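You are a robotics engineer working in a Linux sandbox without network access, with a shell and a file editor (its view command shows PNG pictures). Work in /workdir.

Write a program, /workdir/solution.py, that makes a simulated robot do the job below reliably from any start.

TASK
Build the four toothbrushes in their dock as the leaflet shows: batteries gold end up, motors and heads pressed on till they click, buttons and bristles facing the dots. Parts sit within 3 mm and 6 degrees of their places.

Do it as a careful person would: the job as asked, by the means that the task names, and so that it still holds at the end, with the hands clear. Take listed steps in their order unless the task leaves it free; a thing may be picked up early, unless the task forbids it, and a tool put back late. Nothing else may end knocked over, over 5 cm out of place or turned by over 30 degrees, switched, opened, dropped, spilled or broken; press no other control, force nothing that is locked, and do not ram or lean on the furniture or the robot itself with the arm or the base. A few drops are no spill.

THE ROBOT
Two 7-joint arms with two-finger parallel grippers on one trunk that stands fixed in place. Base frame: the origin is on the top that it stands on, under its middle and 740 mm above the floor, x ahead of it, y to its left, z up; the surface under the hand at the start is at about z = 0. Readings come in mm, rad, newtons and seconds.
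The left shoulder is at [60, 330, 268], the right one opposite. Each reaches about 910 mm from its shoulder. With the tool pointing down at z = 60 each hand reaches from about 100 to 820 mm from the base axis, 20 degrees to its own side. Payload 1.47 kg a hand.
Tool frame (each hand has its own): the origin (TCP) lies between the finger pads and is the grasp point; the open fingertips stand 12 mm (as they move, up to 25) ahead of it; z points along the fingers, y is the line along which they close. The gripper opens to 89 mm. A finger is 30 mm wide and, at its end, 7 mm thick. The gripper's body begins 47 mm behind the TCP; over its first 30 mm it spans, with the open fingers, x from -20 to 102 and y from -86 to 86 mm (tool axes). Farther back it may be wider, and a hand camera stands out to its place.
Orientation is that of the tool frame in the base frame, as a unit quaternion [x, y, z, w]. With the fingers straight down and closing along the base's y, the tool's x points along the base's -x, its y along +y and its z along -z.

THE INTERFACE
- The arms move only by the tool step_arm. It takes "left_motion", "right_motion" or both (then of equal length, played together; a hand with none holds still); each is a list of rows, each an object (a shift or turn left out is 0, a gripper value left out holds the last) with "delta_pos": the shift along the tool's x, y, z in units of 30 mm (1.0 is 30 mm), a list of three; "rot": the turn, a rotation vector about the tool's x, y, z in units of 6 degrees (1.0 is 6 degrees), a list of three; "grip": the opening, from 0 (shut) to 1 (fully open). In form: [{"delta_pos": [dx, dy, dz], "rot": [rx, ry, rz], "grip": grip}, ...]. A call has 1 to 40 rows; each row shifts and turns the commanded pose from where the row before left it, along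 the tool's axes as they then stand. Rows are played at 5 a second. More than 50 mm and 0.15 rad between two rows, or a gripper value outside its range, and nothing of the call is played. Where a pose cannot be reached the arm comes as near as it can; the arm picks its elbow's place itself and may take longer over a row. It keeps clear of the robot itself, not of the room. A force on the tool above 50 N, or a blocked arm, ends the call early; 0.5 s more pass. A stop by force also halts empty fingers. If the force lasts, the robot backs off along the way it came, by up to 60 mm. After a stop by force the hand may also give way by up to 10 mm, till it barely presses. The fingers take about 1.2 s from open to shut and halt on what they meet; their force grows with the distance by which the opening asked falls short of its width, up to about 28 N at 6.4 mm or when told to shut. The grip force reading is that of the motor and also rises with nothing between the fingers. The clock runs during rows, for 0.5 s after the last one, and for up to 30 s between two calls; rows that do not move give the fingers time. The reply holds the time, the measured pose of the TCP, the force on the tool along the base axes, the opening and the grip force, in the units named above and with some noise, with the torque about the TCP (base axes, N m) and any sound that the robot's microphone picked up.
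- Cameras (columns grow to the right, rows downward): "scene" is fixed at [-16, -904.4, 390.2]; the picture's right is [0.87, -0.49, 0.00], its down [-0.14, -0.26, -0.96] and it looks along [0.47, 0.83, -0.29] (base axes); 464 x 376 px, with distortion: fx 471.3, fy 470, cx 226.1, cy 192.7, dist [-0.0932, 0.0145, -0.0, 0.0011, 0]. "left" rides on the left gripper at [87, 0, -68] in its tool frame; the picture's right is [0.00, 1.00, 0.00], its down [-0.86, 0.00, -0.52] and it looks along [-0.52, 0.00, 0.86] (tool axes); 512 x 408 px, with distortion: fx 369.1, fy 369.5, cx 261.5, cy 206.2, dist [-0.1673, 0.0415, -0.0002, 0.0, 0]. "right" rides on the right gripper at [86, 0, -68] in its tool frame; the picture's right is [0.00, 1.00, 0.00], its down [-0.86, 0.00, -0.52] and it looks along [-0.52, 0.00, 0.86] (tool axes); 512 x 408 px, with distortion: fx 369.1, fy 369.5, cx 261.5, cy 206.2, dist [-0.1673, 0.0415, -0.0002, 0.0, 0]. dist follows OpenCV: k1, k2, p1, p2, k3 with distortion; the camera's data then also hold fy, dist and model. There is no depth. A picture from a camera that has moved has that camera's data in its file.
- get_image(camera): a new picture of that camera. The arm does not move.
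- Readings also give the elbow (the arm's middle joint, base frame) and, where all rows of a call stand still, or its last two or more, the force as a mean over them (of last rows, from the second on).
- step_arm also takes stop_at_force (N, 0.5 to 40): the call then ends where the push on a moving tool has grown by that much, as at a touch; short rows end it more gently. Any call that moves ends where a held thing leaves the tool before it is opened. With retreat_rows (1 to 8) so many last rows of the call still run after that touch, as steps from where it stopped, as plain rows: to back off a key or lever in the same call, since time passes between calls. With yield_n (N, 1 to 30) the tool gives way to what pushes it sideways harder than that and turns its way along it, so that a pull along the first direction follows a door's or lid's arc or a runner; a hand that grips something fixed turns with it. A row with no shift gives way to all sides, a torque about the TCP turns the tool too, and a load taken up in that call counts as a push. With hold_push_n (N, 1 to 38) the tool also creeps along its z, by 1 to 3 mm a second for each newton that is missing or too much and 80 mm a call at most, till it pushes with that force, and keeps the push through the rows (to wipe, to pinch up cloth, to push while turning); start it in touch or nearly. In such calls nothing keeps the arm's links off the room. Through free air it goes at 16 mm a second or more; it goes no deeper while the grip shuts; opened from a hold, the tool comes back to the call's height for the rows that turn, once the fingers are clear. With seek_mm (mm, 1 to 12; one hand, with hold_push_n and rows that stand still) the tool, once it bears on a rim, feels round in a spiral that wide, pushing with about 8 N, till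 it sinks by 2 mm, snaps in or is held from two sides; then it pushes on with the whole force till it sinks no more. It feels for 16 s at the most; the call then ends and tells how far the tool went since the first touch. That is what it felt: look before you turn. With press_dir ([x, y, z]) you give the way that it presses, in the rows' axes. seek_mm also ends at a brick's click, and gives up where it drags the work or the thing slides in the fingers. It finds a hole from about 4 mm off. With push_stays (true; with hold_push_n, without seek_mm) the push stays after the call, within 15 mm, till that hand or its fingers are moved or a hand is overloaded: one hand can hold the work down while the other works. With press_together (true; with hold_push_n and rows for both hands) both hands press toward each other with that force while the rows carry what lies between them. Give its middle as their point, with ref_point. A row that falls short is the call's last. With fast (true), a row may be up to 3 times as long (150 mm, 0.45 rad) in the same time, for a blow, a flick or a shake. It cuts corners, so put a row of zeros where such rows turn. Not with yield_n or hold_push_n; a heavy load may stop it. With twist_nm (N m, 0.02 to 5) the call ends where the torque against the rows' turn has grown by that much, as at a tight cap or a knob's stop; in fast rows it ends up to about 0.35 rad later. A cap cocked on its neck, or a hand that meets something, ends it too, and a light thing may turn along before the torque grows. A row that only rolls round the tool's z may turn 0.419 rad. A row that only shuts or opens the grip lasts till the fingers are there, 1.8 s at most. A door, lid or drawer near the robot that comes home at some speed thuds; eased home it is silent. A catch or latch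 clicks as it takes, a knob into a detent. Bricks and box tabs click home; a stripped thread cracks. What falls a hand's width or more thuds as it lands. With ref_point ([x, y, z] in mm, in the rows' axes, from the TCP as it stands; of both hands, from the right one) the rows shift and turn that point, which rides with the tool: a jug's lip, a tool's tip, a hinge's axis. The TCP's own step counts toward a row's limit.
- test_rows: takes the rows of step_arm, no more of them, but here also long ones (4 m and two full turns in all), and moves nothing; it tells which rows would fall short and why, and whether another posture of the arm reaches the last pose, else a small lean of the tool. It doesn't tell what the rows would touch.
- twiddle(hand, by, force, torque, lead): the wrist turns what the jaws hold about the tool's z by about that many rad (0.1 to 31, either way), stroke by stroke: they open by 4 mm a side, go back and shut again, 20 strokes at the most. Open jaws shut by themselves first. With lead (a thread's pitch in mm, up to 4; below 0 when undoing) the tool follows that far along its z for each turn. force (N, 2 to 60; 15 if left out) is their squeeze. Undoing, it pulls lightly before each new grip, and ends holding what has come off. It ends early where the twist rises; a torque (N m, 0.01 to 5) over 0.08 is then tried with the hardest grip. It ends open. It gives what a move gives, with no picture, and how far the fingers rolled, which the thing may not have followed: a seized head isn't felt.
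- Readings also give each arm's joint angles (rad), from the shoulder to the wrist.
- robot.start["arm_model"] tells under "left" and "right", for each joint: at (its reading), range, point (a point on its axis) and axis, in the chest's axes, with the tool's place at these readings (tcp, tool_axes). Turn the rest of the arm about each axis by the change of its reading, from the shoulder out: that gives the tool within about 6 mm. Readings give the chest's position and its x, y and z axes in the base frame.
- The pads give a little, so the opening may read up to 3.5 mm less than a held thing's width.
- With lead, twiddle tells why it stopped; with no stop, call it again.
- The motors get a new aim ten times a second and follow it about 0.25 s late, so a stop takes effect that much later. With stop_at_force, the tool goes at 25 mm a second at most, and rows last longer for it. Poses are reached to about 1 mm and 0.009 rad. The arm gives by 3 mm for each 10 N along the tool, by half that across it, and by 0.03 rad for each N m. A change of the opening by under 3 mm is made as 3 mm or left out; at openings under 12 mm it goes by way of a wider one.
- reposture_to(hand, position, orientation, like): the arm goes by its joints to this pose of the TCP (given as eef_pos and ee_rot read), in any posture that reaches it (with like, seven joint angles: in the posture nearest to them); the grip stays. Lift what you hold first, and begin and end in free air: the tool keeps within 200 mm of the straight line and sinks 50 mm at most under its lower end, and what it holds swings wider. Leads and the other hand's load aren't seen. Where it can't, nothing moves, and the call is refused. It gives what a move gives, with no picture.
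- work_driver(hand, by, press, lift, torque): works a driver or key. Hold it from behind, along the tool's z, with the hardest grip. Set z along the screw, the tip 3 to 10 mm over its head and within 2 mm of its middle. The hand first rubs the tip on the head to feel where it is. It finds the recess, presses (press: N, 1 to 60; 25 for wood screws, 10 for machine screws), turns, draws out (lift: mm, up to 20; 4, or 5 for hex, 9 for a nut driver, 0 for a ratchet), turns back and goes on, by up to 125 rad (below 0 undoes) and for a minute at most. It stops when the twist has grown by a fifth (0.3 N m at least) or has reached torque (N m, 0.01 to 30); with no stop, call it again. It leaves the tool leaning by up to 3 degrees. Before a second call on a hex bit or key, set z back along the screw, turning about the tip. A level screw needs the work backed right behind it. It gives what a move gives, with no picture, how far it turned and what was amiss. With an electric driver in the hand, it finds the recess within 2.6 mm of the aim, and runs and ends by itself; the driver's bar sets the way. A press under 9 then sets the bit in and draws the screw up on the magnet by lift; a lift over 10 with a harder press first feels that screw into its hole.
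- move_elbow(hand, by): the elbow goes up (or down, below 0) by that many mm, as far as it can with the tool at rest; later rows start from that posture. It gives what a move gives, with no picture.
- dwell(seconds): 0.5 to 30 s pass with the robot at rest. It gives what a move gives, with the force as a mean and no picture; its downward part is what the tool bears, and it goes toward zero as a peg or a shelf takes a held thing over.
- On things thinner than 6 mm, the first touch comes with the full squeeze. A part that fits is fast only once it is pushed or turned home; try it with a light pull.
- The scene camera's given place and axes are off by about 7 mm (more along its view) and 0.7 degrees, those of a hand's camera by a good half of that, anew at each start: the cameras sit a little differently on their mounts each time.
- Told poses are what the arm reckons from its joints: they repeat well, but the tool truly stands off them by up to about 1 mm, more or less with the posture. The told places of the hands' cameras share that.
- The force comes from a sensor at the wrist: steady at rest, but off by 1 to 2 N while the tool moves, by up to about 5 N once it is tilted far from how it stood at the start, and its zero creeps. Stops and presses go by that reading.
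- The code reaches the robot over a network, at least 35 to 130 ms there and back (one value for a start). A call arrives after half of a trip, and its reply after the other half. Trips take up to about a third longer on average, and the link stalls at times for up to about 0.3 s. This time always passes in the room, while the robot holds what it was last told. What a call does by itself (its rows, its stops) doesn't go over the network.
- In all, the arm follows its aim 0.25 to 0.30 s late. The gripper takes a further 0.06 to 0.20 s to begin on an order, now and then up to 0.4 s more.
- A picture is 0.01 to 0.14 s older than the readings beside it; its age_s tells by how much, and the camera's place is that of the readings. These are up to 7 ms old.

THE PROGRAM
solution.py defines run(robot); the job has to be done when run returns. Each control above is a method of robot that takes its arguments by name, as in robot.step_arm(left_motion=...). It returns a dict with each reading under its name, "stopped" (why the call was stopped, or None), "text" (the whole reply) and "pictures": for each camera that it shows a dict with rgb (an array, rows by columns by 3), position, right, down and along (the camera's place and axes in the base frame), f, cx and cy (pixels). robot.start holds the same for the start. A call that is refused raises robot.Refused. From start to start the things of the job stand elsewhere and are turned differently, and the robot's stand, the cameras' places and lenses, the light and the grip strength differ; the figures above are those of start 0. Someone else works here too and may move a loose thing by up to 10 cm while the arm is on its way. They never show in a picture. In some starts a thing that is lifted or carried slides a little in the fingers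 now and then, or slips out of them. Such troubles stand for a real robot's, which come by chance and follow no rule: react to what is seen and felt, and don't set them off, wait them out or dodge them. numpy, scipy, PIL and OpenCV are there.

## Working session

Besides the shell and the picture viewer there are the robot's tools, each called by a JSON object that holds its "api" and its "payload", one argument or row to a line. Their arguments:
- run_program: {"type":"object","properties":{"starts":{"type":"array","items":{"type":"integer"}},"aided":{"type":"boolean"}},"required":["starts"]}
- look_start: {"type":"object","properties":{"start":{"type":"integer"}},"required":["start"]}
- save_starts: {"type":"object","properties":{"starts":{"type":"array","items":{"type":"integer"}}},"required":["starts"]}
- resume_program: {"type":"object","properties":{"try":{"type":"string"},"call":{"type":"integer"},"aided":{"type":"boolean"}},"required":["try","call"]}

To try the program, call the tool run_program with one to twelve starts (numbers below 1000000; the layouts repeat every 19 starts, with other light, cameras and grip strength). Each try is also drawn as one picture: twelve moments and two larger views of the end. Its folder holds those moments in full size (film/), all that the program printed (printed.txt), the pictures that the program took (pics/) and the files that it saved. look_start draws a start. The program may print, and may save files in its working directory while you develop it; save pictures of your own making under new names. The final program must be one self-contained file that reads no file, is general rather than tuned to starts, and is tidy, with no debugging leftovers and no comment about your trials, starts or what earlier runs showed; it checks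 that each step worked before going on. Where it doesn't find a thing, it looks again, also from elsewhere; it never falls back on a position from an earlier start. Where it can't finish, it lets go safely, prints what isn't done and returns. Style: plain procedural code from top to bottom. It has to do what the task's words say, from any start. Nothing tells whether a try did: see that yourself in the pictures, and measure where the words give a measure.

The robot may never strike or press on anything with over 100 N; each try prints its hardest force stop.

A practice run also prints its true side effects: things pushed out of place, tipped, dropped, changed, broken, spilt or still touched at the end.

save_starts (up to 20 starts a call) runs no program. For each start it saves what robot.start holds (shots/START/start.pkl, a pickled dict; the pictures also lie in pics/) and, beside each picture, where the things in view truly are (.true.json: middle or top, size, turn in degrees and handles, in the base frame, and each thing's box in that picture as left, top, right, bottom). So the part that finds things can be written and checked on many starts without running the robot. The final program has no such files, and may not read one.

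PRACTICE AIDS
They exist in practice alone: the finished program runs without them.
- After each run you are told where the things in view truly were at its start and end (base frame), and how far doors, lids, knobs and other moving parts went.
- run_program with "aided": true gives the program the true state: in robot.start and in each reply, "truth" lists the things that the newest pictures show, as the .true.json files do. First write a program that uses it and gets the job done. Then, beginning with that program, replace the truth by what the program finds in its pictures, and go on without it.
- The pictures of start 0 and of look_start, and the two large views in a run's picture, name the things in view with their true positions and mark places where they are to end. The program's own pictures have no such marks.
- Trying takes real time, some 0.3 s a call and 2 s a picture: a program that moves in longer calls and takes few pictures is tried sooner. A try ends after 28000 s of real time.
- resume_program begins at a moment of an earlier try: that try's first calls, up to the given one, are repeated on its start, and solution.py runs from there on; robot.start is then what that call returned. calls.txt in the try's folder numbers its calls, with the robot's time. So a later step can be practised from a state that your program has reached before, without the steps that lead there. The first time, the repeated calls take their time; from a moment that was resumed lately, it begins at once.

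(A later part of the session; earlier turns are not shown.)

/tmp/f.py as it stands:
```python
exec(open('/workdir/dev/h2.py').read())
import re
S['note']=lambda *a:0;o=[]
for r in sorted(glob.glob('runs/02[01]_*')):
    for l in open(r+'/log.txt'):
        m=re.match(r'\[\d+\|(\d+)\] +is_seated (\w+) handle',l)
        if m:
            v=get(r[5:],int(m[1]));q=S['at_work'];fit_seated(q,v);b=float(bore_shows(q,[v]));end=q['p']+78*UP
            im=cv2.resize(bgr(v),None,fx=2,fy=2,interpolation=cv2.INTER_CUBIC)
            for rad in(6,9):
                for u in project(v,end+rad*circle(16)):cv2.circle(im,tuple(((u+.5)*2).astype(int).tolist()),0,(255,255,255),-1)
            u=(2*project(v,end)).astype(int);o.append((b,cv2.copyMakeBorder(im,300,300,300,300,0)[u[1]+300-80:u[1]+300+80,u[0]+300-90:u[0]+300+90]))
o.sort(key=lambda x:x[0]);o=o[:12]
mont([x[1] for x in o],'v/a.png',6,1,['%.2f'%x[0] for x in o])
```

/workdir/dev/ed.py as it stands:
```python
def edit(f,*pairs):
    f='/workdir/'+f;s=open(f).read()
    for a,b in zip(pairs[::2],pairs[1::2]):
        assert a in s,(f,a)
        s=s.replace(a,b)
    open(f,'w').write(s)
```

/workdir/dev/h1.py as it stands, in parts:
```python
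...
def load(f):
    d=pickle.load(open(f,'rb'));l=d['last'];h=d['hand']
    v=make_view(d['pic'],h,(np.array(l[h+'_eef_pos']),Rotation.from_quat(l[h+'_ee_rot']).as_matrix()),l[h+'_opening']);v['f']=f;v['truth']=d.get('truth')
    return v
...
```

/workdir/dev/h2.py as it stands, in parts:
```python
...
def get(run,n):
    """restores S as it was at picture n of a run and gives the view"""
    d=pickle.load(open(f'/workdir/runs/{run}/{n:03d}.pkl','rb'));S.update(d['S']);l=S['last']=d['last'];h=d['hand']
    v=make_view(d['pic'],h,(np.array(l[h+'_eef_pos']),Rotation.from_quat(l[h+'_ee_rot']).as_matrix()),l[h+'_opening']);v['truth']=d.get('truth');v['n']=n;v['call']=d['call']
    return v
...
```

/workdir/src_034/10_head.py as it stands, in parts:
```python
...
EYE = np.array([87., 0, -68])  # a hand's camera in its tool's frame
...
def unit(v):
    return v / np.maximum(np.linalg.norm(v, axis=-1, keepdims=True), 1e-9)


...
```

```bash
cd /workdir; cat dev/s11.py; echo ------; cat dev/trace.py; echo ------; cat dev/mkres.py; echo -----; cat dev/g3.py; echo ----; cat dev/h1.py dev/h2.py dev/ed.py; ls runs | tail -32
```

```text
exec(open('/workdir/dev/h2.py').read())
import re,inspect as I
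src=open('src/30_find.py').read();a=src.index('def fit_held');b=src.index('def fit_dock')
exec(src[a:b].replace("    if np.linalg.norm(best","    S['dbg']=(best,score(x).max(),score(x[5::6]).max())\n    if np.linalg.norm(best"))
HALF={'handle':39,'battery':25,'motor':37,'ring':4.5,'head':38};n_all=CH=0
for r in sorted(glob.glob('runs/02[01]_*')+glob.glob('runs/024_*')+glob.glob('runs/03[4-9]*')+glob.glob('runs/0[4-9]*')):
    if sys.argv[1:] and not any(a in r for a in sys.argv[1:]):continue
    for l in open(r+'/log.txt'):
        m=re.match(r'\[\d+\|(\d+)\] +fit_held',l)
        if not m:continue
        v=get(r[5:],int(m[1]));q=S['held'];g=q['grasp'];g.setdefault('down',-g['R'][2]);f0,t0=g['in_hand']
        T=[x for x in v['truth'] or [] if 'centre' in x and q['kind'] in x['name'] and (q['colour'] in x['name'] or q['kind']=='battery')]
        def err():
            h=heldpose(v);c=h['p']+h['R']@[2*(q['kind']=='head'),0,HALF[q['kind']]]
            if not T:return np.zeros(3),0
            t=min(T,key=lambda t:np.linalg.norm(t['centre']-c));e=(t['centre']-c)@v['tool'][1]
            return (e,t['tilt']-tilt_of(h)) if np.linalg.norm(e)<35 else (np.zeros(3),0)
        e0=err();fit_held(q,v);e1=err();n_all+=1;CH+=(g['in_hand'][0]!=f0).any()
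        if (g['in_hand'][0]!=f0).any() and (S['dbg'][0][3] or np.linalg.norm(S['dbg'][0][::2])>3.7) or np.linalg.norm(e1[0][::2])>4.5 or 6<abs(e1[1])<170:
            print(r[5:8],r.split('start')[1],m[1],q['kind'],'lean %.0f'%lean_to_stand((0,t0)),S['dbg'][0].astype(int),'%.2f>%.2f'%S['dbg'][1:],'err',e0[0][::2].round(1),round(e0[1]),'->',e1[0][::2].round(1),round(e1[1]),flush=True)
print(n_all,CH)
------


# ---- development tracing
import sys,pickle,time,traceback
_print=print
np.set_printoptions(precision=1,suppress=True,linewidth=200)
_LOG=open('log.txt','w');_N={'call':0,'pic':0,'depth':0}
def note(*a):
    print(f"[{_N['call']}|{_N['pic']}] "+' '*_N['depth']+' '.join(str(x) for x in a),file=_LOG,flush=True)
S['note']=note
def _short(x):
    if isinstance(x,dict):return name(x) if 'kind' in x else 'view' if 'lab' in x else ('score %.2f'%x['score']+(' p%s tilt %.0f'%(x['p'],tilt_of(x)) if 'p' in x else '')) if 'score' in x else 'dict'
    if isinstance(x,(list,tuple)):return '('+','.join(_short(y) for y in x[:4])+')'
    if isinstance(x,np.ndarray):return 'R(yaw %.1f pitch %.1f)'%(wrap(heading(x[:,1])-90),np.degrees(np.arcsin(np.clip(x[2,0],-1,1)))) if x.shape==(3,3) else str(x) if x.size<8 else 'arr'
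    if isinstance(x,float):return '%.2f'%x
    return str(x)
def _wrap(n,before=False,extra=None):
    f=globals()[n]
    def g(*a,**k):
        if before:note('>',n,*map(_short,a))
        _N['depth']+=1
        try:r=f(*a,**k)
        except Trouble as t:
            note('TROUBLE',n,t);raise
        finally:_N['depth']-=1
        if not before:note(n,*map(_short,a),'->',_short(r),extra(*a) if extra else '')
        return r
    globals()[n]=g
class _Robot:
    def __init__(s,r):s.r=r;s.start=r.start;s.Refused=r.Refused
    def __getattr__(s,n):
        def g(**k):
            _N['call']+=1
            try:r=getattr(s.r,n)(**k)
            except s.Refused as e:_N['call']-=1;note('REFUSED',n,str(e)[:100],*([np.round(x,2).tolist() for x in(joint_angles(k['hand']),k['like'],pose(k['hand'])[0],k['position'])] if n=='reposture_to' else []));raise
            if n=='get_image':
                _N['pic']+=1;h=k['camera'];_N['truth']=r.get('truth')
                keepS={a:b for a,b in S.items() if a not in('robot','last','note')}
                pickle.dump({'pic':r['pictures'][h],'truth':r.get('truth'),'last':{a:b for a,b in S['last'].items() if a not in('pictures','truth','arm_model')},'hand':h,'S':keepS,'call':_N['call']},open(f"{_N['pic']:03d}.pkl",'wb'))
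            elif n=='test_rows':
                if 'every row' not in r['text']:note('TEST',_N.get('goal',''),r['text'].split('short:')[-1][:250].replace('the arm would meet ','').replace('posture','post.').replace(' reaches the last pose',''))
            elif r['stopped'] or 'heard' in r['text']:
                h=k.get('hand') or ('left' if 'left_motion' in k else 'right')
                note('  stop' if r['stopped'] else '  sound',r[h+'_eef_pos'],r[h+'_force'],'' if 'as was asked' in str(r['stopped']) else r['stopped'],[l for l in r['text'].split('\n') if 'heard' in l])
            if n not in('test_rows','get_image') and S.get('held'):
                h=S['held']['hand'];o=r[h+'_opening']
                if abs(o-_N.get('op',o))>0.4 and _N.get('who') is S['held']['grasp']:note('  OPENING',_N['op'],'->',o,r[h+'_grip_force'])
                _N['op'],_N['who']=o,S['held']['grasp']
            return r
        return g
_HALF={'handle':39,'battery':25,'motor':37,'ring':4.5,'head':38}
def _true(q,p=None,R=None):
    p,R=(q['p'],q['R']) if p is None else (p,R)
    c=p+R@[2*(q['kind']=='head'),0,_HALF[q['kind']]]
    T=[t for t in _N.get('truth') or [] if 'centre' in t and q['kind'] in t['name'] and (q['kind']=='battery' or q['colour'] in t['name'])]
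    if not T:return ' T?'
    t=min(T,key=lambda t:np.linalg.norm(t['centre']-c));e=t['centre']-c
    if q['kind']=='battery' and np.linalg.norm(e)>35:return ' T?'
    return ' T%s tilt %s yaw %s'%(e,t['tilt'],t['yaw'])+(' OFF' if np.linalg.norm(e)>3 else '')
def _held(q,v):
    f,t=q['grasp']['in_hand'];tp,tR=v['tool']
    return 'd %s'%(q['grasp']['seen'][0]-f)+' foot %s'%f+_true(q,tp+tR@f,tR@t)+' vs %.0f'%tilt_of({'R':tR@t})
def _inh(p,*a):
    f,t=p['grasp']['in_hand'];return 'in_hand %s axis %s'%(f,np.round(t[:,2]*57.3,1))
for _n in('install','survey','inspect','insert','set_down','click_motor','get_bearings','check_dock','recover','make_room','click_head'):_wrap(_n,True)
_wrap('button_bearing',extra=lambda q,v:_true(q))
for _n in('fit_target','fit_dock','shows','bore_shows'):_wrap(_n)
_wrap('close_on',extra=lambda h,w:'%.1f'%opening_of(h))
_wrap('press_home',extra=lambda q:'%s %s %s'%(q['clicked'],pose(q['hand'])[0],S['last'][q['hand']+'_force']))
_wrap('calibrate',extra=lambda h,v:'%s %s %.1f'%(S['mount'][h],S['dock'][0],heading(S['dock'][1][:,0])))
_wrap('fit_held',extra=_held)
_wrap('is_seated',extra=lambda q:_true(q))
_wrap('refine',extra=lambda p,*a:'score %.2f mid %s tilt %.0f head %.0f'%(p['score'],middle(p),tilt_of(p),heading(p['R'][:,2 if tilt_of(p)%180>1 else 0]))+_true(p))
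_wrap('pick',extra=lambda p,*a:p['hand']+' '+_inh(p)+' cost %.1f %s op %.1f'%(p['grasp']['cost'],_short(p['grasp']['R']),opening_of(p['hand'])))
_wrap('find_parts',extra=lambda v,P:' '.join('%s:%s'%(q['kind'][:2],'--' if q['state']=='lost' else '%d'%(100*q['score'])) for q in P))
_wrap('let_go',extra=lambda p,s:'%s tilt %.1f'%(p['p'],tilt_of(p)))
_move,_inr=move,in_reach
def _rel(p,R):return 'p%s r %.0f yaw %.0f pitch %.0f'%(p,np.linalg.norm(off_post(p)),wrap(heading(R[:,1])-90-heading(off_post(p))),np.degrees(np.arcsin(R[2,0])))
def in_reach(h,p,R):
    _N['goal']=h[0]+' '+_rel(p,R)+' q'+str(joint_angles(h));return _inr(h,p,R)
def move(h,p,R=None,*a,**k):
    r=_move(h,p,R,*a,**k)
    if not r and np.linalg.norm(pose(h)[0]-p)>2.4:note('  SHORT',h[0],_rel(p,pose(h)[1]),'by',pose(h)[0]-p,joint_angles(h),S['last']['text'][:90].replace('\n',' '))
    return r
_run=run
def run(robot):
    t0=time.time();c0=time.process_time()
    try:_run(_Robot(robot))
    except Exception:
        note('CRASH',traceback.format_exc());print('CRASH',traceback.format_exc()[-300:])
    note('END real %.0f cpu %.0f sim %.0f'%(time.time()-t0,time.process_time()-c0,S['last']['t']))
------
# usage: mkres.py run_suffix:picture[:name,name] ...; builds a solution.py that goes on from any of these pictures
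import sys,glob,pickle,base64,subprocess
ALL=[]
for a in sys.argv[1:]:
    a=a.split(':');r=glob.glob(f'/workdir/runs/*{a[0]}')[-1];n=int(a[1])
    d=pickle.load(open(f'{r}/{n:03d}.pkl','rb'))
    calls=[l.split()[0] for l in open(r+'/calls.txt') if 'get_image' in l]
    ALL.append((d['last']['t'],d['S'],a[2].split(',') if a[2:] else []));print(r.split('/')[-1],'call',calls[n-1])
subprocess.run('bash /workdir/dev/build.sh',shell=True)
open('/workdir/solution.py','a').write('''
import base64
_ALL=pickle.loads(base64.b64decode(%r))
def get_bearings():
    S.update(_SAVED)
    for q in S['parts']:q['setbacks']=0
_inst=install
def install(part):
    if part['done'] or (_ONLY and not any(o in name(part)+str(part['hole']) for o in _ONLY)):return
    if part['setbacks']>1:return
    _inst(part)
_run2=run
def run(robot):
    global _SAVED,_ONLY
    _,_SAVED,_ONLY=min(_ALL,key=lambda a:abs(a[0]-robot.start['t']))
    robot.start.update({'arm_model':_SAVED['model'],'chest position':_SAVED['chest']})
    _run2(robot)
'''%base64.b64encode(pickle.dumps(ALL)).decode())
-----
exec(open('/workdir/dev/h1.py').read())
st=pickle.load(open('/workdir/shots/0/start.pkl','rb'))
def park(h):pass
class Go(Exception):pass
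def swing(h,q):raise Go(q)
def move(*a,**k):pass
def lift(*a):pass
def setq(h,q):
    p,R,_,_=forward(h,q[None]);S['last'].update({h+'_joint angles':q,h+'_eef_pos':p[0],h+'_ee_rot':Rotation.from_matrix(R[0]).as_quat()})
def parked():
    for h in SIDE:setq(h,posture(h,np.array([370.,640*SIDE[h],380]),about_z(90*SIDE[h])@DOWN,np.array([[0,0,-500,0.]])))
def world(dock):
    S.update(dock=(np.array([*dock,48.]),np.eye(3)),board=(np.array([dock[0]+32,dock[1],12.]),np.eye(3)),cloths=[],leaflet=(np.array([dock[0]+232.,dock[1],0]),np.eye(3)),parts=[],held=None,model=st['arm_model'],chest=np.array(st['chest position']),last=dict(st));parked()
def first_way(q,aims=(True,False)):
    for n,(h,g,d) in enumerate(ways_to_take(q,aims)):
        S['last'][h+'_opening']=g['opening']
        try:travel(h,g['p'],g['R'],g['back'])
        except Go as e:return n,h,g,d,e.args[0]
def mk(kind,x,y,yaw,tilt,hole=1):
    p,R=resting(kind,np.array([[x,y,yaw,tilt,0,ground(np.array([x,y,0.]))]],float));return dict(kind=kind,colour='x',hole=hole,state='loose',setbacks=0,p=p[0],R=R[0])
if __name__=='__main__' and len(sys.argv)>1:
  world((280,20));kind,tilt=sys.argv[1],int(sys.argv[2])
  for x,y in ((81,-257),(131,-394),(66,-241),(126,-257),(140,-330),(60,-420),(20,-240),(128,-206),(90,-150),(180,-330),(180,-221)):
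    out=[];t0=time.time()
    for yaw in (range(0,360 if kind!='ring' else 180,45) if tilt else [0]):
        q=mk(kind,x,y,yaw,tilt);S['parts']=[q];w=first_way(q)
        out.append('NONE' if w is None else f"{w[0]}{w[1][0]}{'D' if w[3] else 'r'}{lean_to_stand(w[2]['in_hand']):.0f}/{np.degrees(np.arccos(-w[2]['R'][2,2])):.0f}/{np.degrees(np.arccos(w[2]['back'][2]/50)):.0f}")
    print(x,y,'%.0fs'%(time.time()-t0),*out,flush=True)
----
import glob,sys,pickle,time
for f in sorted(glob.glob('/workdir/src/[1-8]*.py')):exec(compile(open(f).read(),f,'exec'))
np.set_printoptions(precision=2,suppress=True,linewidth=170)
sys.path.insert(0,'/workdir/dev')
from mont import mont
TR=pickle.load(open('/workdir/dev/truth.pkl','rb'))
def dockof(s):
    hd=[t for t in TR[s%19] if t['name']=='pink brush head'][0]['centre'];return np.array([hd[0]-30,hd[1]+190,48.])
def load(f):
    d=pickle.load(open(f,'rb'));l=d['last'];h=d['hand']
    v=make_view(d['pic'],h,(np.array(l[h+'_eef_pos']),Rotation.from_quat(l[h+'_ee_rot']).as_matrix()),l[h+'_opening']);v['f']=f;v['truth']=d.get('truth')
    return v
def bgr(v): return (v['rgb'][:,:,::-1]*255).astype(np.uint8).copy()
def draw(im,v,part,col=(0,255,0),k=1):
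    for b in SHAPES[part['kind']]:
        pts=outline(b,part['p'][None],part['R'][None],v['p'],12)[0][0]
        for u in project(v,pts):cv2.circle(im,(int((u[0]+.5)*k),int((u[1]+.5)*k)),0 if k==1 else 1,col,-1)
def setup(s):
    FIX=pickle.load(open('/workdir/dev/fix.pkl','rb'))
    S.update(mount=FIX[s],white={},dock=(dockof(s),np.eye(3)),board=(dockof(s)+[32,0,-36],np.eye(3)),cloths=[],decoys=[],held=None,parts=[])
    V=[load(f) for f in sorted(glob.glob(f'/workdir/runs/00[78]_start{s}/*_[ds]*.pkl'))]
    for h in('left','right'):balance(h,[v for v in V if v['hand']==h])
    return V
exec(open('/workdir/dev/h1.py').read())
def get(run,n):
    """restores S as it was at picture n of a run and gives the view"""
    d=pickle.load(open(f'/workdir/runs/{run}/{n:03d}.pkl','rb'));S.update(d['S']);l=S['last']=d['last'];h=d['hand']
    v=make_view(d['pic'],h,(np.array(l[h+'_eef_pos']),Rotation.from_quat(l[h+'_ee_rot']).as_matrix()),l[h+'_opening']);v['truth']=d.get('truth');v['n']=n;v['call']=d['call']
    return v
def heldpose(v):
    q=S['held'];f,t=q['grasp']['in_hand'];return {**q,'p':v['tool'][0]+v['tool'][1]@f,'R':v['tool'][1]@t}
def gam(im,g=0.7):return (255*(im/255.)**g).astype(np.uint8)
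def edit(f,*pairs):
    f='/workdir/'+f;s=open(f).read()
    for a,b in zip(pairs[::2],pairs[1::2]):
        assert a in s,(f,a)
        s=s.replace(a,b)
    open(f,'w').write(s)
020_start65
021_start58
021_start61
021_start62
021_start63
021_start67
021_start71
021_start73
021_start75
022_start0
023_start0
024_start81
024_start82
024_start86
024_start94
025_start94
026_start0
027_start0
028_start94
029_start94
030_start81
031_start86
032_start86
033_start94
034_start100
034_start103
034_start105
034_start107
034_start110
034_start112
034_start113
034_start97
```

```bash
cd /workdir; diff src_034/30_find.py src/30_find.py; for f in 10_head 20_pictures 40_arm 50_look 60_plan 70_steps 90_run; do diff src_034/$f.py src/$f.py; done; cat dev/q7.py dev/q15.py dev/s14.py
```

```text
311,316c311,313
<     def fitted():
<         foot, turned = grasp['in_hand']
<         p, R, _ = fit_edges(bands, tool_p + tool_R @ foot, tool_R @ turned, [view], [mask], tool_R,
<                             (0.15, 0.4, 0.1, 0.05, 0.1, 0), (5, 3, 2))
<         part.update(p=p, R=R)
<         grasp['seen'] = ((p - tool_p) @ tool_R, tool_R.T @ R)
---
>     def slid(x):
>         tip = about_y(x[:, 3])
>         return pads + tip @ (foot - pads) + x[:, :3], tip @ turned
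318,320c315,322
<     def slid(x, foot, turned):
<         tip = about_y(x[:, 1])
<         return pads + tip @ (foot - pads) + x * [1, 0, 1], tip @ turned
---
>     def score(x):
>         feet, frames = slid(x)
>         p, R = tool_p + feet @ tool_R.T, tool_R @ frames
>         size = np.linalg.norm(x * [1, 0, 1, 0.5], axis=1)
>         along_sight = (unit(x[:, :3] * [1, 0, 1]) @ unit(EYE - pads)) ** 8 * (x[:, 3] * sag < 10)
>         doubt = 0.006 * size + (0.08 + 0.3 * along_sight) * (size > 1.4) + np.where(x[:, 3] * sag > 0, 0.1, 0.2) * (x[:, 3] != 0)
>         return (on_edges(bands, p, R, view, mask) + 0.5 * likeness(part['kind'], part['colour'], p, R, [view], [mask], 1)
>                 + 0.4 * painted(part, p, R, view) - doubt)
322,323c324,328
<     fitted()
<     pads = (fingertip(grasp['width']) - 12) * UP
---
>     foot, turned = grasp['in_hand']
>     spine = foot + np.arange(BODY[part['kind']])[:, None] * turned[:, 2]
>     pads = spine[np.linalg.norm(spine - (fingertip(grasp['width']) - 10) * UP, axis=1).argmin()]
>     lever = np.cross(spine.mean(0) - pads, grasp['down'])[1]
>     sag = np.sign(lever) * (abs(lever) > 4)  # the way in which its weight tips it
325c330
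<     upright = np.abs(downs @ grasp['in_hand'][1][:, 2]).min() > 0.97
---
>     upright = np.abs(downs @ turned[:, 2]).min() > 0.97
327,338c332,342
<     x = np.concatenate([slides + [0, tip, 0] for tip in ([0] if upright else range(-18, 19, 3))])
<     feet, frames = slid(x, *grasp['seen'])
<     p, R = tool_p + feet @ tool_R.T, tool_R @ frames
<     scores = (on_edges(bands, p, R, view, mask) + 0.5 * likeness(part['kind'], part['colour'], p, R, [view], [mask], 1)
<               + 0.4 * painted(part, p, R, view))
<     size = np.linalg.norm(x * [1, 0.7, 1], axis=1)
<     along_sight = (unit(x * [1, 0, 1]) @ unit(EYE - pads)) ** 8
<     best = np.argmax(scores - 0.006 * size - (0.08 + 0.3 * along_sight) * (size > 1.5) - 0.1 * (x[:, 1] != 0))
<     if size[best] > 1.5:
<         grasp['in_hand'] = tuple(one[0] for one in slid(x[best:best + 1], *grasp['in_hand']))
<         fitted()
<     grasp['down'] = -tool_R[2]
---
>     tips = [0] if upright else [tip for tip in range(-42, 43, 3) if abs(tip) < 22 or tip * sag > 0]
>     starts = np.array([[*slide, tip] for slide in slides for tip in tips])
>     x = np.array([rows[score(rows).argmax()] for rows in starts + np.arange(-1.6, 1.7, 0.8)[:, None, None] * [0, 1, 0, 0]])
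>     x = (np.r_[x, np.zeros((1, 4))] * [1, 0, 1, 1] + np.arange(-2, 2.1, 0.25)[:, None, None] * [0, 1, 0, 0]).reshape(-1, 4)
>     best = x[score(x).argmax()]
>     if np.linalg.norm(best[[0, 2, 3]]) > 1.5:
>         grasp['in_hand'] = tuple(one[0] for one in slid(best[None] * [1, 0.5, 1, 1]))
>     foot, turned = grasp['in_hand']
>     p, R, _ = fit_edges(bands, tool_p + tool_R @ foot, tool_R @ turned, [view], [mask], tool_R, (0.15, 0.4, 0.1, 0.05, 0.1, 0), (5, 3, 2))
>     part.update(p=p, R=R)
>     grasp.update(seen=((p - tool_p) @ tool_R, tool_R.T @ R), down=-tool_R[2])
exec(open('/workdir/dev/h2.py').read())
ims=[];L=[]
for a in sys.argv[2:]:
    r,n=a.split(':');r=glob.glob(f'/workdir/runs/*{r}')[-1].split('/')[-1]
    v=get(r,int(n));im=gam(bgr(v),0.85)
    for q in S['parts']:
        if q['state'] in('loose','docked') and ((q['p']-v['p'])@v['R'][:,2])>20:draw(im,v,q)
    if S['held']:draw(im,v,heldpose(v),(0,255,255))
    ims.append(im);L.append(a)
c=int(sys.argv[1]);mont(ims,'v/a.png',c,min(1.1,3.0/c),L)
# held part pictures with the fitted outline: q15.py cols run:pic ...
exec(open('/workdir/dev/h2.py').read())
ims=[];L=[]
for a in sys.argv[2:]:
    r,n=a.split(':');r=glob.glob(f'/workdir/runs/*{r}')[-1].split('/')[-1]
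    v=get(r,int(n));q=S['held'];im=cv2.resize(gam(bgr(v)),None,fx=2,fy=2,interpolation=cv2.INTER_CUBIC)
    fit_held(q,v);draw(im,v,heldpose(v),(0,255,0),2)
    u=(2*project(v,middle(heldpose(v)))).astype(int)
    ims.append(cv2.copyMakeBorder(im,300,300,300,300,0)[u[1]+300-230:u[1]+300+230,u[0]+300-150:u[0]+300+150]);L.append(a)
mont(ims,'v/a.png',int(sys.argv[1]),1,L)
# true motion of held parts between pick and first look
exec(open('/workdir/dev/h2.py').read())
import re
HALF={'handle':39,'battery':25,'motor':37,'ring':4.5,'head':38}
COM={'handle':39,'battery':25,'motor':23,'ring':4.5,'head':38}
for r in sorted(glob.glob('runs/02[01]_*')+glob.glob('runs/024_*')+glob.glob('runs/03[4-9]*')+glob.glob('runs/0[4-9]*')):
    last=None
    for l in open(r+'/log.txt'):
        if ' pick ' in l and '->' in l:last=l
        m=re.match(r'\[\d+\|(\d+)\] +fit_held',l)
        if not m or last is None:continue
        last=None
        d=pickle.load(open(f'{r}/{int(m[1]):03d}.pkl','rb'));q=d['S']['held'];g=q['grasp'];f,t=g['in_hand'];h=d['hand'];L=d['last']
        tp,tR=np.array(L[h+'_eef_pos']),Rotation.from_quat(L[h+'_ee_rot']).as_matrix()
        T=[x for x in d['truth'] or [] if 'centre' in x and q['kind'] in x['name'] and (q['colour'] in x['name'] or q['kind']=='battery')]
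        if not T or q['kind']=='ring':continue
        c=tp+tR@(f+t@[2*(q['kind']=='head'),0,HALF[q['kind']]]);x=min(T,key=lambda x:np.linalg.norm(x['centre']-c))
        if np.linalg.norm(x['centre']-c)>35:continue
        tilt0=tilt_of({'R':tR@t})
        # contact centre
        al=np.arange(0,BODY[q['kind']]);X=f+al[:,None]*t[:,2];tip=fingertip(g['width']);cov=(abs(X[:,0])<15)&(X[:,2]<tip)&(X[:,2]>tip-40)
        if not cov.any():continue
        a=al[cov].mean();lying=abs((g['R']@t)[2,2])<0.5
        ct=(np.array(x['centre'])-tp)@tR;out=[]
        for s in (1,-1):
            tt=about_y(s*(x['tilt']-tilt0))@t;cc=ct+tt[:,2]*(a-HALF[q['kind']]);out.append((cc-(f+a*t[:,2]))[::2].round(1))
        if 3<abs(x['tilt']-tilt0)<90 or np.linalg.norm(out[0])>4:print(r[5:8],r.split('start')[1],m[1],q['kind'],'lean %.0f contact %d at %.0f lever %.0f'%(lean_to_stand((0,t)),cov.sum(),a,a-COM[q['kind']]),'dtilt %.0f'%(x['tilt']-tilt0),'contact moved +/-',*out,'down0',(-g['R'][2])[::2].round(2))
```

```bash
cd /workdir; export OMP_NUM_THREADS=1 OPENBLAS_NUM_THREADS=1
python3 - <<'E'
exec(open('dev/ed.py').read())
edit('src/30_find.py',
"size = np.linalg.norm(x * [1, 0, 1, 0.5], axis=1)\n        along_sight = (unit(x[:, :3] * [1, 0, 1]) @ unit(EYE - pads)) ** 8 * (x[:, 3] * sag < 10)\n",
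"size = np.linalg.norm(x * [1, 0, 1, 0.6], axis=1)\n        along_sight = (unit(x[:, :3] * [1, 0, 1]) @ unit(EYE - pads)) ** 8 * np.where(x[:, 3] * sag < 10, 1, 0.3)\n",
"    tips = [0] if upright else [tip for tip in range(-42, 43, 3) if abs(tip) < 22 or tip * sag > 0]\n    starts = np.array([[*slide, tip] for slide in slides for tip in tips])\n",
"    tips = [0] if upright else [tip for tip in range(-33, 34, 3) if abs(tip) < 19 or tip * sag > 0 and abs(lever) > 9]\n    starts = np.array([[*slide, tip] for slide in slides for tip in tips if np.linalg.norm(slide) >= abs(tip) // 8])\n")
E
(python3 dev/s11.py 034 020 > /tmp/a.txt 2>&1 &  python3 dev/s11.py 021 024 > /tmp/b.txt 2>&1; wait); cat /tmp/a.txt /tmp/b.txt
```

```text
020 65 54 handle lean 60 [ 0 -1  0 -6] 1.08>0.99 err [-0.5 -0.1] 0 -> [ 0.9 -2.2] -6
020 65 130 motor lean 59 [  0   0   2 -15] 1.47>1.09 err [-1.2  2.9] 11 -> [-0.7  0.3] -4
020 65 131 motor lean 59 [0 0 0 0] 1.49>1.49 err [ 1.9 -5.2] 10 -> [ 1.9 -5.2] 10
020 65 132 motor lean 59 [0 0 0 0] 1.51>1.51 err [ 2.4 -5.3] 11 -> [ 2.4 -5.3] 11
034 103 128 motor lean 58 [ -4  -1  13 -24] 1.27>0.85 err [-2.3  9. ] 25 -> [ 2.5 -4.9] 1
034 103 129 motor lean 40 [ 0 -1  0  0] 1.15>1.15 err [-4.3  2.1] 7 -> [-4.3  2.1] 7
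034 103 130 motor lean 40 [ 0 -1  0  0] 1.14>1.14 err [-4.4  1.8] 7 -> [-4.4  1.8] 7
034 103 235 ring lean 98 [-1 -1  9  0] 0.74>0.68 err [-0.9  0.1] 1 -> [ 0.1 -8.9] 1
034 105 34 handle lean 43 [ 0  0  0 -3] 1.31>1.28 err [-0.7  0.5] 0 -> [ 0.1 -0.2] -3
034 110 149 ring lean 46 [  1   0   3 -18] 0.94>0.76 err [-1.   3.9] 23 -> [-1.1  0.3] 5
034 112 29 handle lean 0 [ 0  0 14  0] 1.43>1.07 err [ 0.2 13.4] 1 -> [ 0.2 -0.6] 1
034 112 124 motor lean 59 [ -4   1   8 -27] 1.32>1.02 err [-4.8  4.9] 26 -> [-0.5 -3.4] -1
034 112 126 motor lean 59 [6 1 4 0] 0.89>0.82 err [-1.3  8.9] 23 -> [-7.3  4.9] 23
034 112 127 motor lean 59 [3 1 2 0] 0.85>0.79 err [-2.4  8.8] 23 -> [-5.4  6.8] 23
034 113 305 motor lean 44 [ -7   0  11 -27] 1.01>0.89 err [-4.5  5.5] 28 -> [ 1.7 -5. ] 1
034 113 306 motor lean 44 [0 0 0 0] 1.08>1.08 err [-5.  -1.6] 28 -> [-5.  -1.6] 28
034 113 351 motor lean 44 [  0   1   1 -12] 1.04>0.94 err [0. 0.] 0 -> [0. 0.] 0
422 31
021 62 28 handle lean 0 [0 0 4 0] 1.47>1.35 err [1. 3.] 0 -> [ 1. -1.] 0
021 75 112 battery lean 90 [-4 -1  6  0] 1.31>0.96 err [2.3 0.2] 0 -> [ 6.3 -5.8] 0
024 82 78 battery lean 46 [0 0 4 0] 1.13>0.83 err [2.5 1.7] 1 -> [ 2.5 -2.3] 1
024 94 80 battery lean 38 [ 0 -1  4  0] 1.14>0.86 err [1.6 1.7] 1 -> [ 1.6 -2.3] 1
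583 24
```

```bash
cd /workdir; cat dev/s16.py; python3 - <<'E'
import json,glob
T=json.load(open(glob.glob('shots/0/pics/*scene*.true.json')[0]))
T=T if isinstance(T,list) else T.get('things',T)
seen=set()
for t in T:
    k=t['name'].split()[-1]
    if k not in seen: seen.add(k);print(t)
E
```

```text
# free fit of held parts against truth: bias along / across the sight
exec(open('/workdir/dev/h2.py').read())
import re,collections
HALF={'handle':39,'battery':25,'motor':37,'ring':4.5,'head':38};OUT=collections.defaultdict(list)
for r in sorted(glob.glob('runs/024_*')+glob.glob('runs/034*')):
    first=False
    for l in open(r+'/log.txt'):
        if ' pick ' in l and '->' in l:first=True
        m=re.match(r'\[\d+\|(\d+)\] +fit_held',l)
        if not m or not first:continue
        first=False
        v=get(r[5:],int(m[1]));q=S['held'];f,t=q['grasp']['in_hand'];tp,tR=v['tool']
        T=[x for x in v['truth'] or [] if 'centre' in x and q['kind'] in x['name'] and (q['colour'] in x['name'] or q['kind']=='battery')]
        if not T or q['kind'] in('ring','head') or not 25<lean_to_stand((0,t))<62:continue
        c=f+t[:,2]*HALF[q['kind']];x=min(T,key=lambda x:np.linalg.norm(x['centre']-tp-tR@c));e=(x['centre']-tp)@tR-c
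        if np.linalg.norm(e)>4 or abs(x['tilt']-tilt_of({'R':tR@t}))>3:continue
        bands,mask=SHAPES[q['kind']]+BORES.get(q['kind'],[]),open_to_view(v,fingers=False)
        def sc(x):
            T=about_y(x[:,3]);return on_edges(bands,tp+(c+T@(f-c)+x[:,:3])@tR.T,tR@T@t,v,mask)
        x,s=climb(sc,np.tile([*e,0],(4,1)),np.tile([2,.7,2,2],(4,1)),9,40);x=x[s.argmax()];d=x[:3]-e;sg=unit(c-EYE)
        OUT[q['kind']].append([d@sg,d@np.cross([0,1,0],sg),x[3],x[1],s.max()])
for k,o in OUT.items():print(k,len(o),'along,across,tip,y,score: median',np.median(o,0),'sd',np.std(o,0))
{'name': 'blue brush handle', 'centre': [473.0, 361.0, 51.0], 'size': [25.0, 25.0, 78.0], 'yaw': 11.0, 'tilt': 0, 'foot_top_z': [12.0, 90.0], 'box': [155, 145, 164, 173]}
{'name': 'toothbrush battery', 'centre': [276.0, 158.0, 37.0], 'size': [14.0, 14.0, 50.0], 'yaw': -45.0, 'tilt': 0, 'foot_top_z': [12.0, 62.0], 'box': [110, 182, 118, 204]}
{'name': 'yellow name ring', 'centre': [234.0, -310.0, 17.0], 'size': [19.0, 19.0, 9.0], 'yaw': 172.0, 'tilt': 0, 'foot_top_z': [12.0, 21.0], 'box': [170, 288, 184, 300]}
{'name': 'blue brush motor', 'centre': [483.0, -279.0, 25.0], 'size': [25.0, 25.0, 74.0], 'yaw': 50.0, 'tilt': 90, 'foot_top_z': [12.0, 37.0], 'box': [287, 240, 303, 264]}
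{'name': 'blue brush head', 'centre': [360.0, -344.0, 50.0], 'size': [13.0, 17.0, 76.0], 'yaw': -90.0, 'tilt': 0, 'foot_top_z': [12.0, 88.0], 'box': [253, 242, 264, 288]}
```

```bash
cd /workdir; export OMP_NUM_THREADS=1 OPENBLAS_NUM_THREADS=1
sed -e "s/^import re,collections/import re,collections\nrr=float(sys.argv[1]);ll=float(sys.argv[2]);SHAPES['battery']=[Band(0, 34.5, rr, 'black', LOWER), Band(34.5, ll, rr, 'gold')];BORES['battery']=[Band(ll+1.5,ll+1.5,2.6)]/" -e "s/q\['kind'\] in('ring','head')/q['kind']!='battery'/" dev/s16.py > dev/s17.py
(python3 dev/s17.py 6.8 48.5 & python3 dev/s17.py 7 48.5; wait); (python3 dev/s17.py 6.8 48 & python3 dev/s17.py 6.7 48.5; wait)
```

```text
battery 8 along,across,tip,y,score: median [ 3.81  0.15  5.02 -0.27  1.06] sd [0.98 0.49 2.9  0.93 0.04]
battery 8 along,across,tip,y,score: median [4.09 0.21 4.67 0.   1.1 ] sd [1.01 0.46 3.69 1.03 0.04]
battery 8 along,across,tip,y,score: median [ 3.02 -0.02  4.71  0.03  1.11] sd [1.59 0.41 2.38 1.02 0.05]
battery 8 along,across,tip,y,score: median [3.46 0.15 4.56 0.02 1.12] sd [1.19 0.49 3.45 1.02 0.04]
```

```bash
cd /workdir; export OMP_NUM_THREADS=1 OPENBLAS_NUM_THREADS=1; grep -nE "orange head" runs/034_start112/log.txt | cut -c1-200 | head -40; python3 dev/q7.py 3 034_start112:283 034_start112:284 034_start112:285
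```

```text
547:[1727|246] > install orange head
548:[1727|246]  > inspect orange head
549:[1737|249]   refine orange head (view,view,view) -> None score 0.44 mid [ 361.1 -405.1   50. ] tilt 0 head 177 T?
550:[1744|250]   refine orange head (view) 1 -> None score 0.44 mid [ 361.6 -404.3   50. ] tilt 0 head 178 T?
551:[1744|250]   shows orange head (view) -> 0.37 
553:[1748|250]  pick orange head -> True right in_hand [ 0.   0.  59.5] axis [  0.    0.  -57.3] cost 0.4 R(yaw -2.4 pitch 0.0) op 11.6
554:[1748|250]  > insert orange head
557:[1751|250]   TROUBLE insert the orange head slipped out of the fingers
558:[1751|250]  TROUBLE install the orange head slipped out of the fingers
559:[1751|250] > recover orange head
563:[1800|263]   find_parts (view,view,view,view) (orange head,teal head) -> None he:37 he:28
588:[1856|272] > install orange head
589:[1856|272]  > inspect orange head
590:[1873|275]   refine orange head (view,view,view) -> None score 0.36 mid [ 384.1 -116.5   16.8] tilt 90 head 100 T?
591:[1876|275]   TROUBLE pick there is no way to grip the orange head
592:[1876|275]  TROUBLE install there is no way to grip the orange head
593:[1876|275] > recover orange head
594:[1876|275] > install orange head
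595:[1876|275]  > make_room orange head
596:[1876|275]  > inspect orange head
597:[1894|278]   refine orange head (view,view,view) -> None score 0.36 mid [ 384.1 -116.8   16.3] tilt 91 head 99 T?
598:[1897|278]   TROUBLE pick there is no way to grip the orange head
599:[1897|278]  TROUBLE install there is no way to grip the orange head
600:[1897|278] > recover orange head
601:[1897|278] > install orange head
602:[1897|278]  > make_room orange head
603:[1897|278]  > inspect orange head
604:[1915|281]   refine orange head (view,view,view) -> None score 0.36 mid [ 384.2 -117.1   16.5] tilt 92 head 99 T?
605:[1918|281]   TROUBLE pick there is no way to grip the orange head
606:[1918|281]  TROUBLE install there is no way to grip the orange head
607:[1918|281] > recover orange head
608:[1918|281] > install orange head
609:[1918|281]  > make_room orange head
610:[1918|281]  > inspect orange head
611:[1936|284]   refine orange head (view,view,view) -> None score 0.36 mid [ 384.2 -116.6   16.4] tilt 92 head 99 T?
612:[1939|284]   TROUBLE pick there is no way to grip the orange head
613:[1939|284]  TROUBLE install there is no way to grip the orange head
614:[1939|284] > recover orange head
615:[1939|284] > install orange head
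616:[1939|284]  > make_room orange head
```

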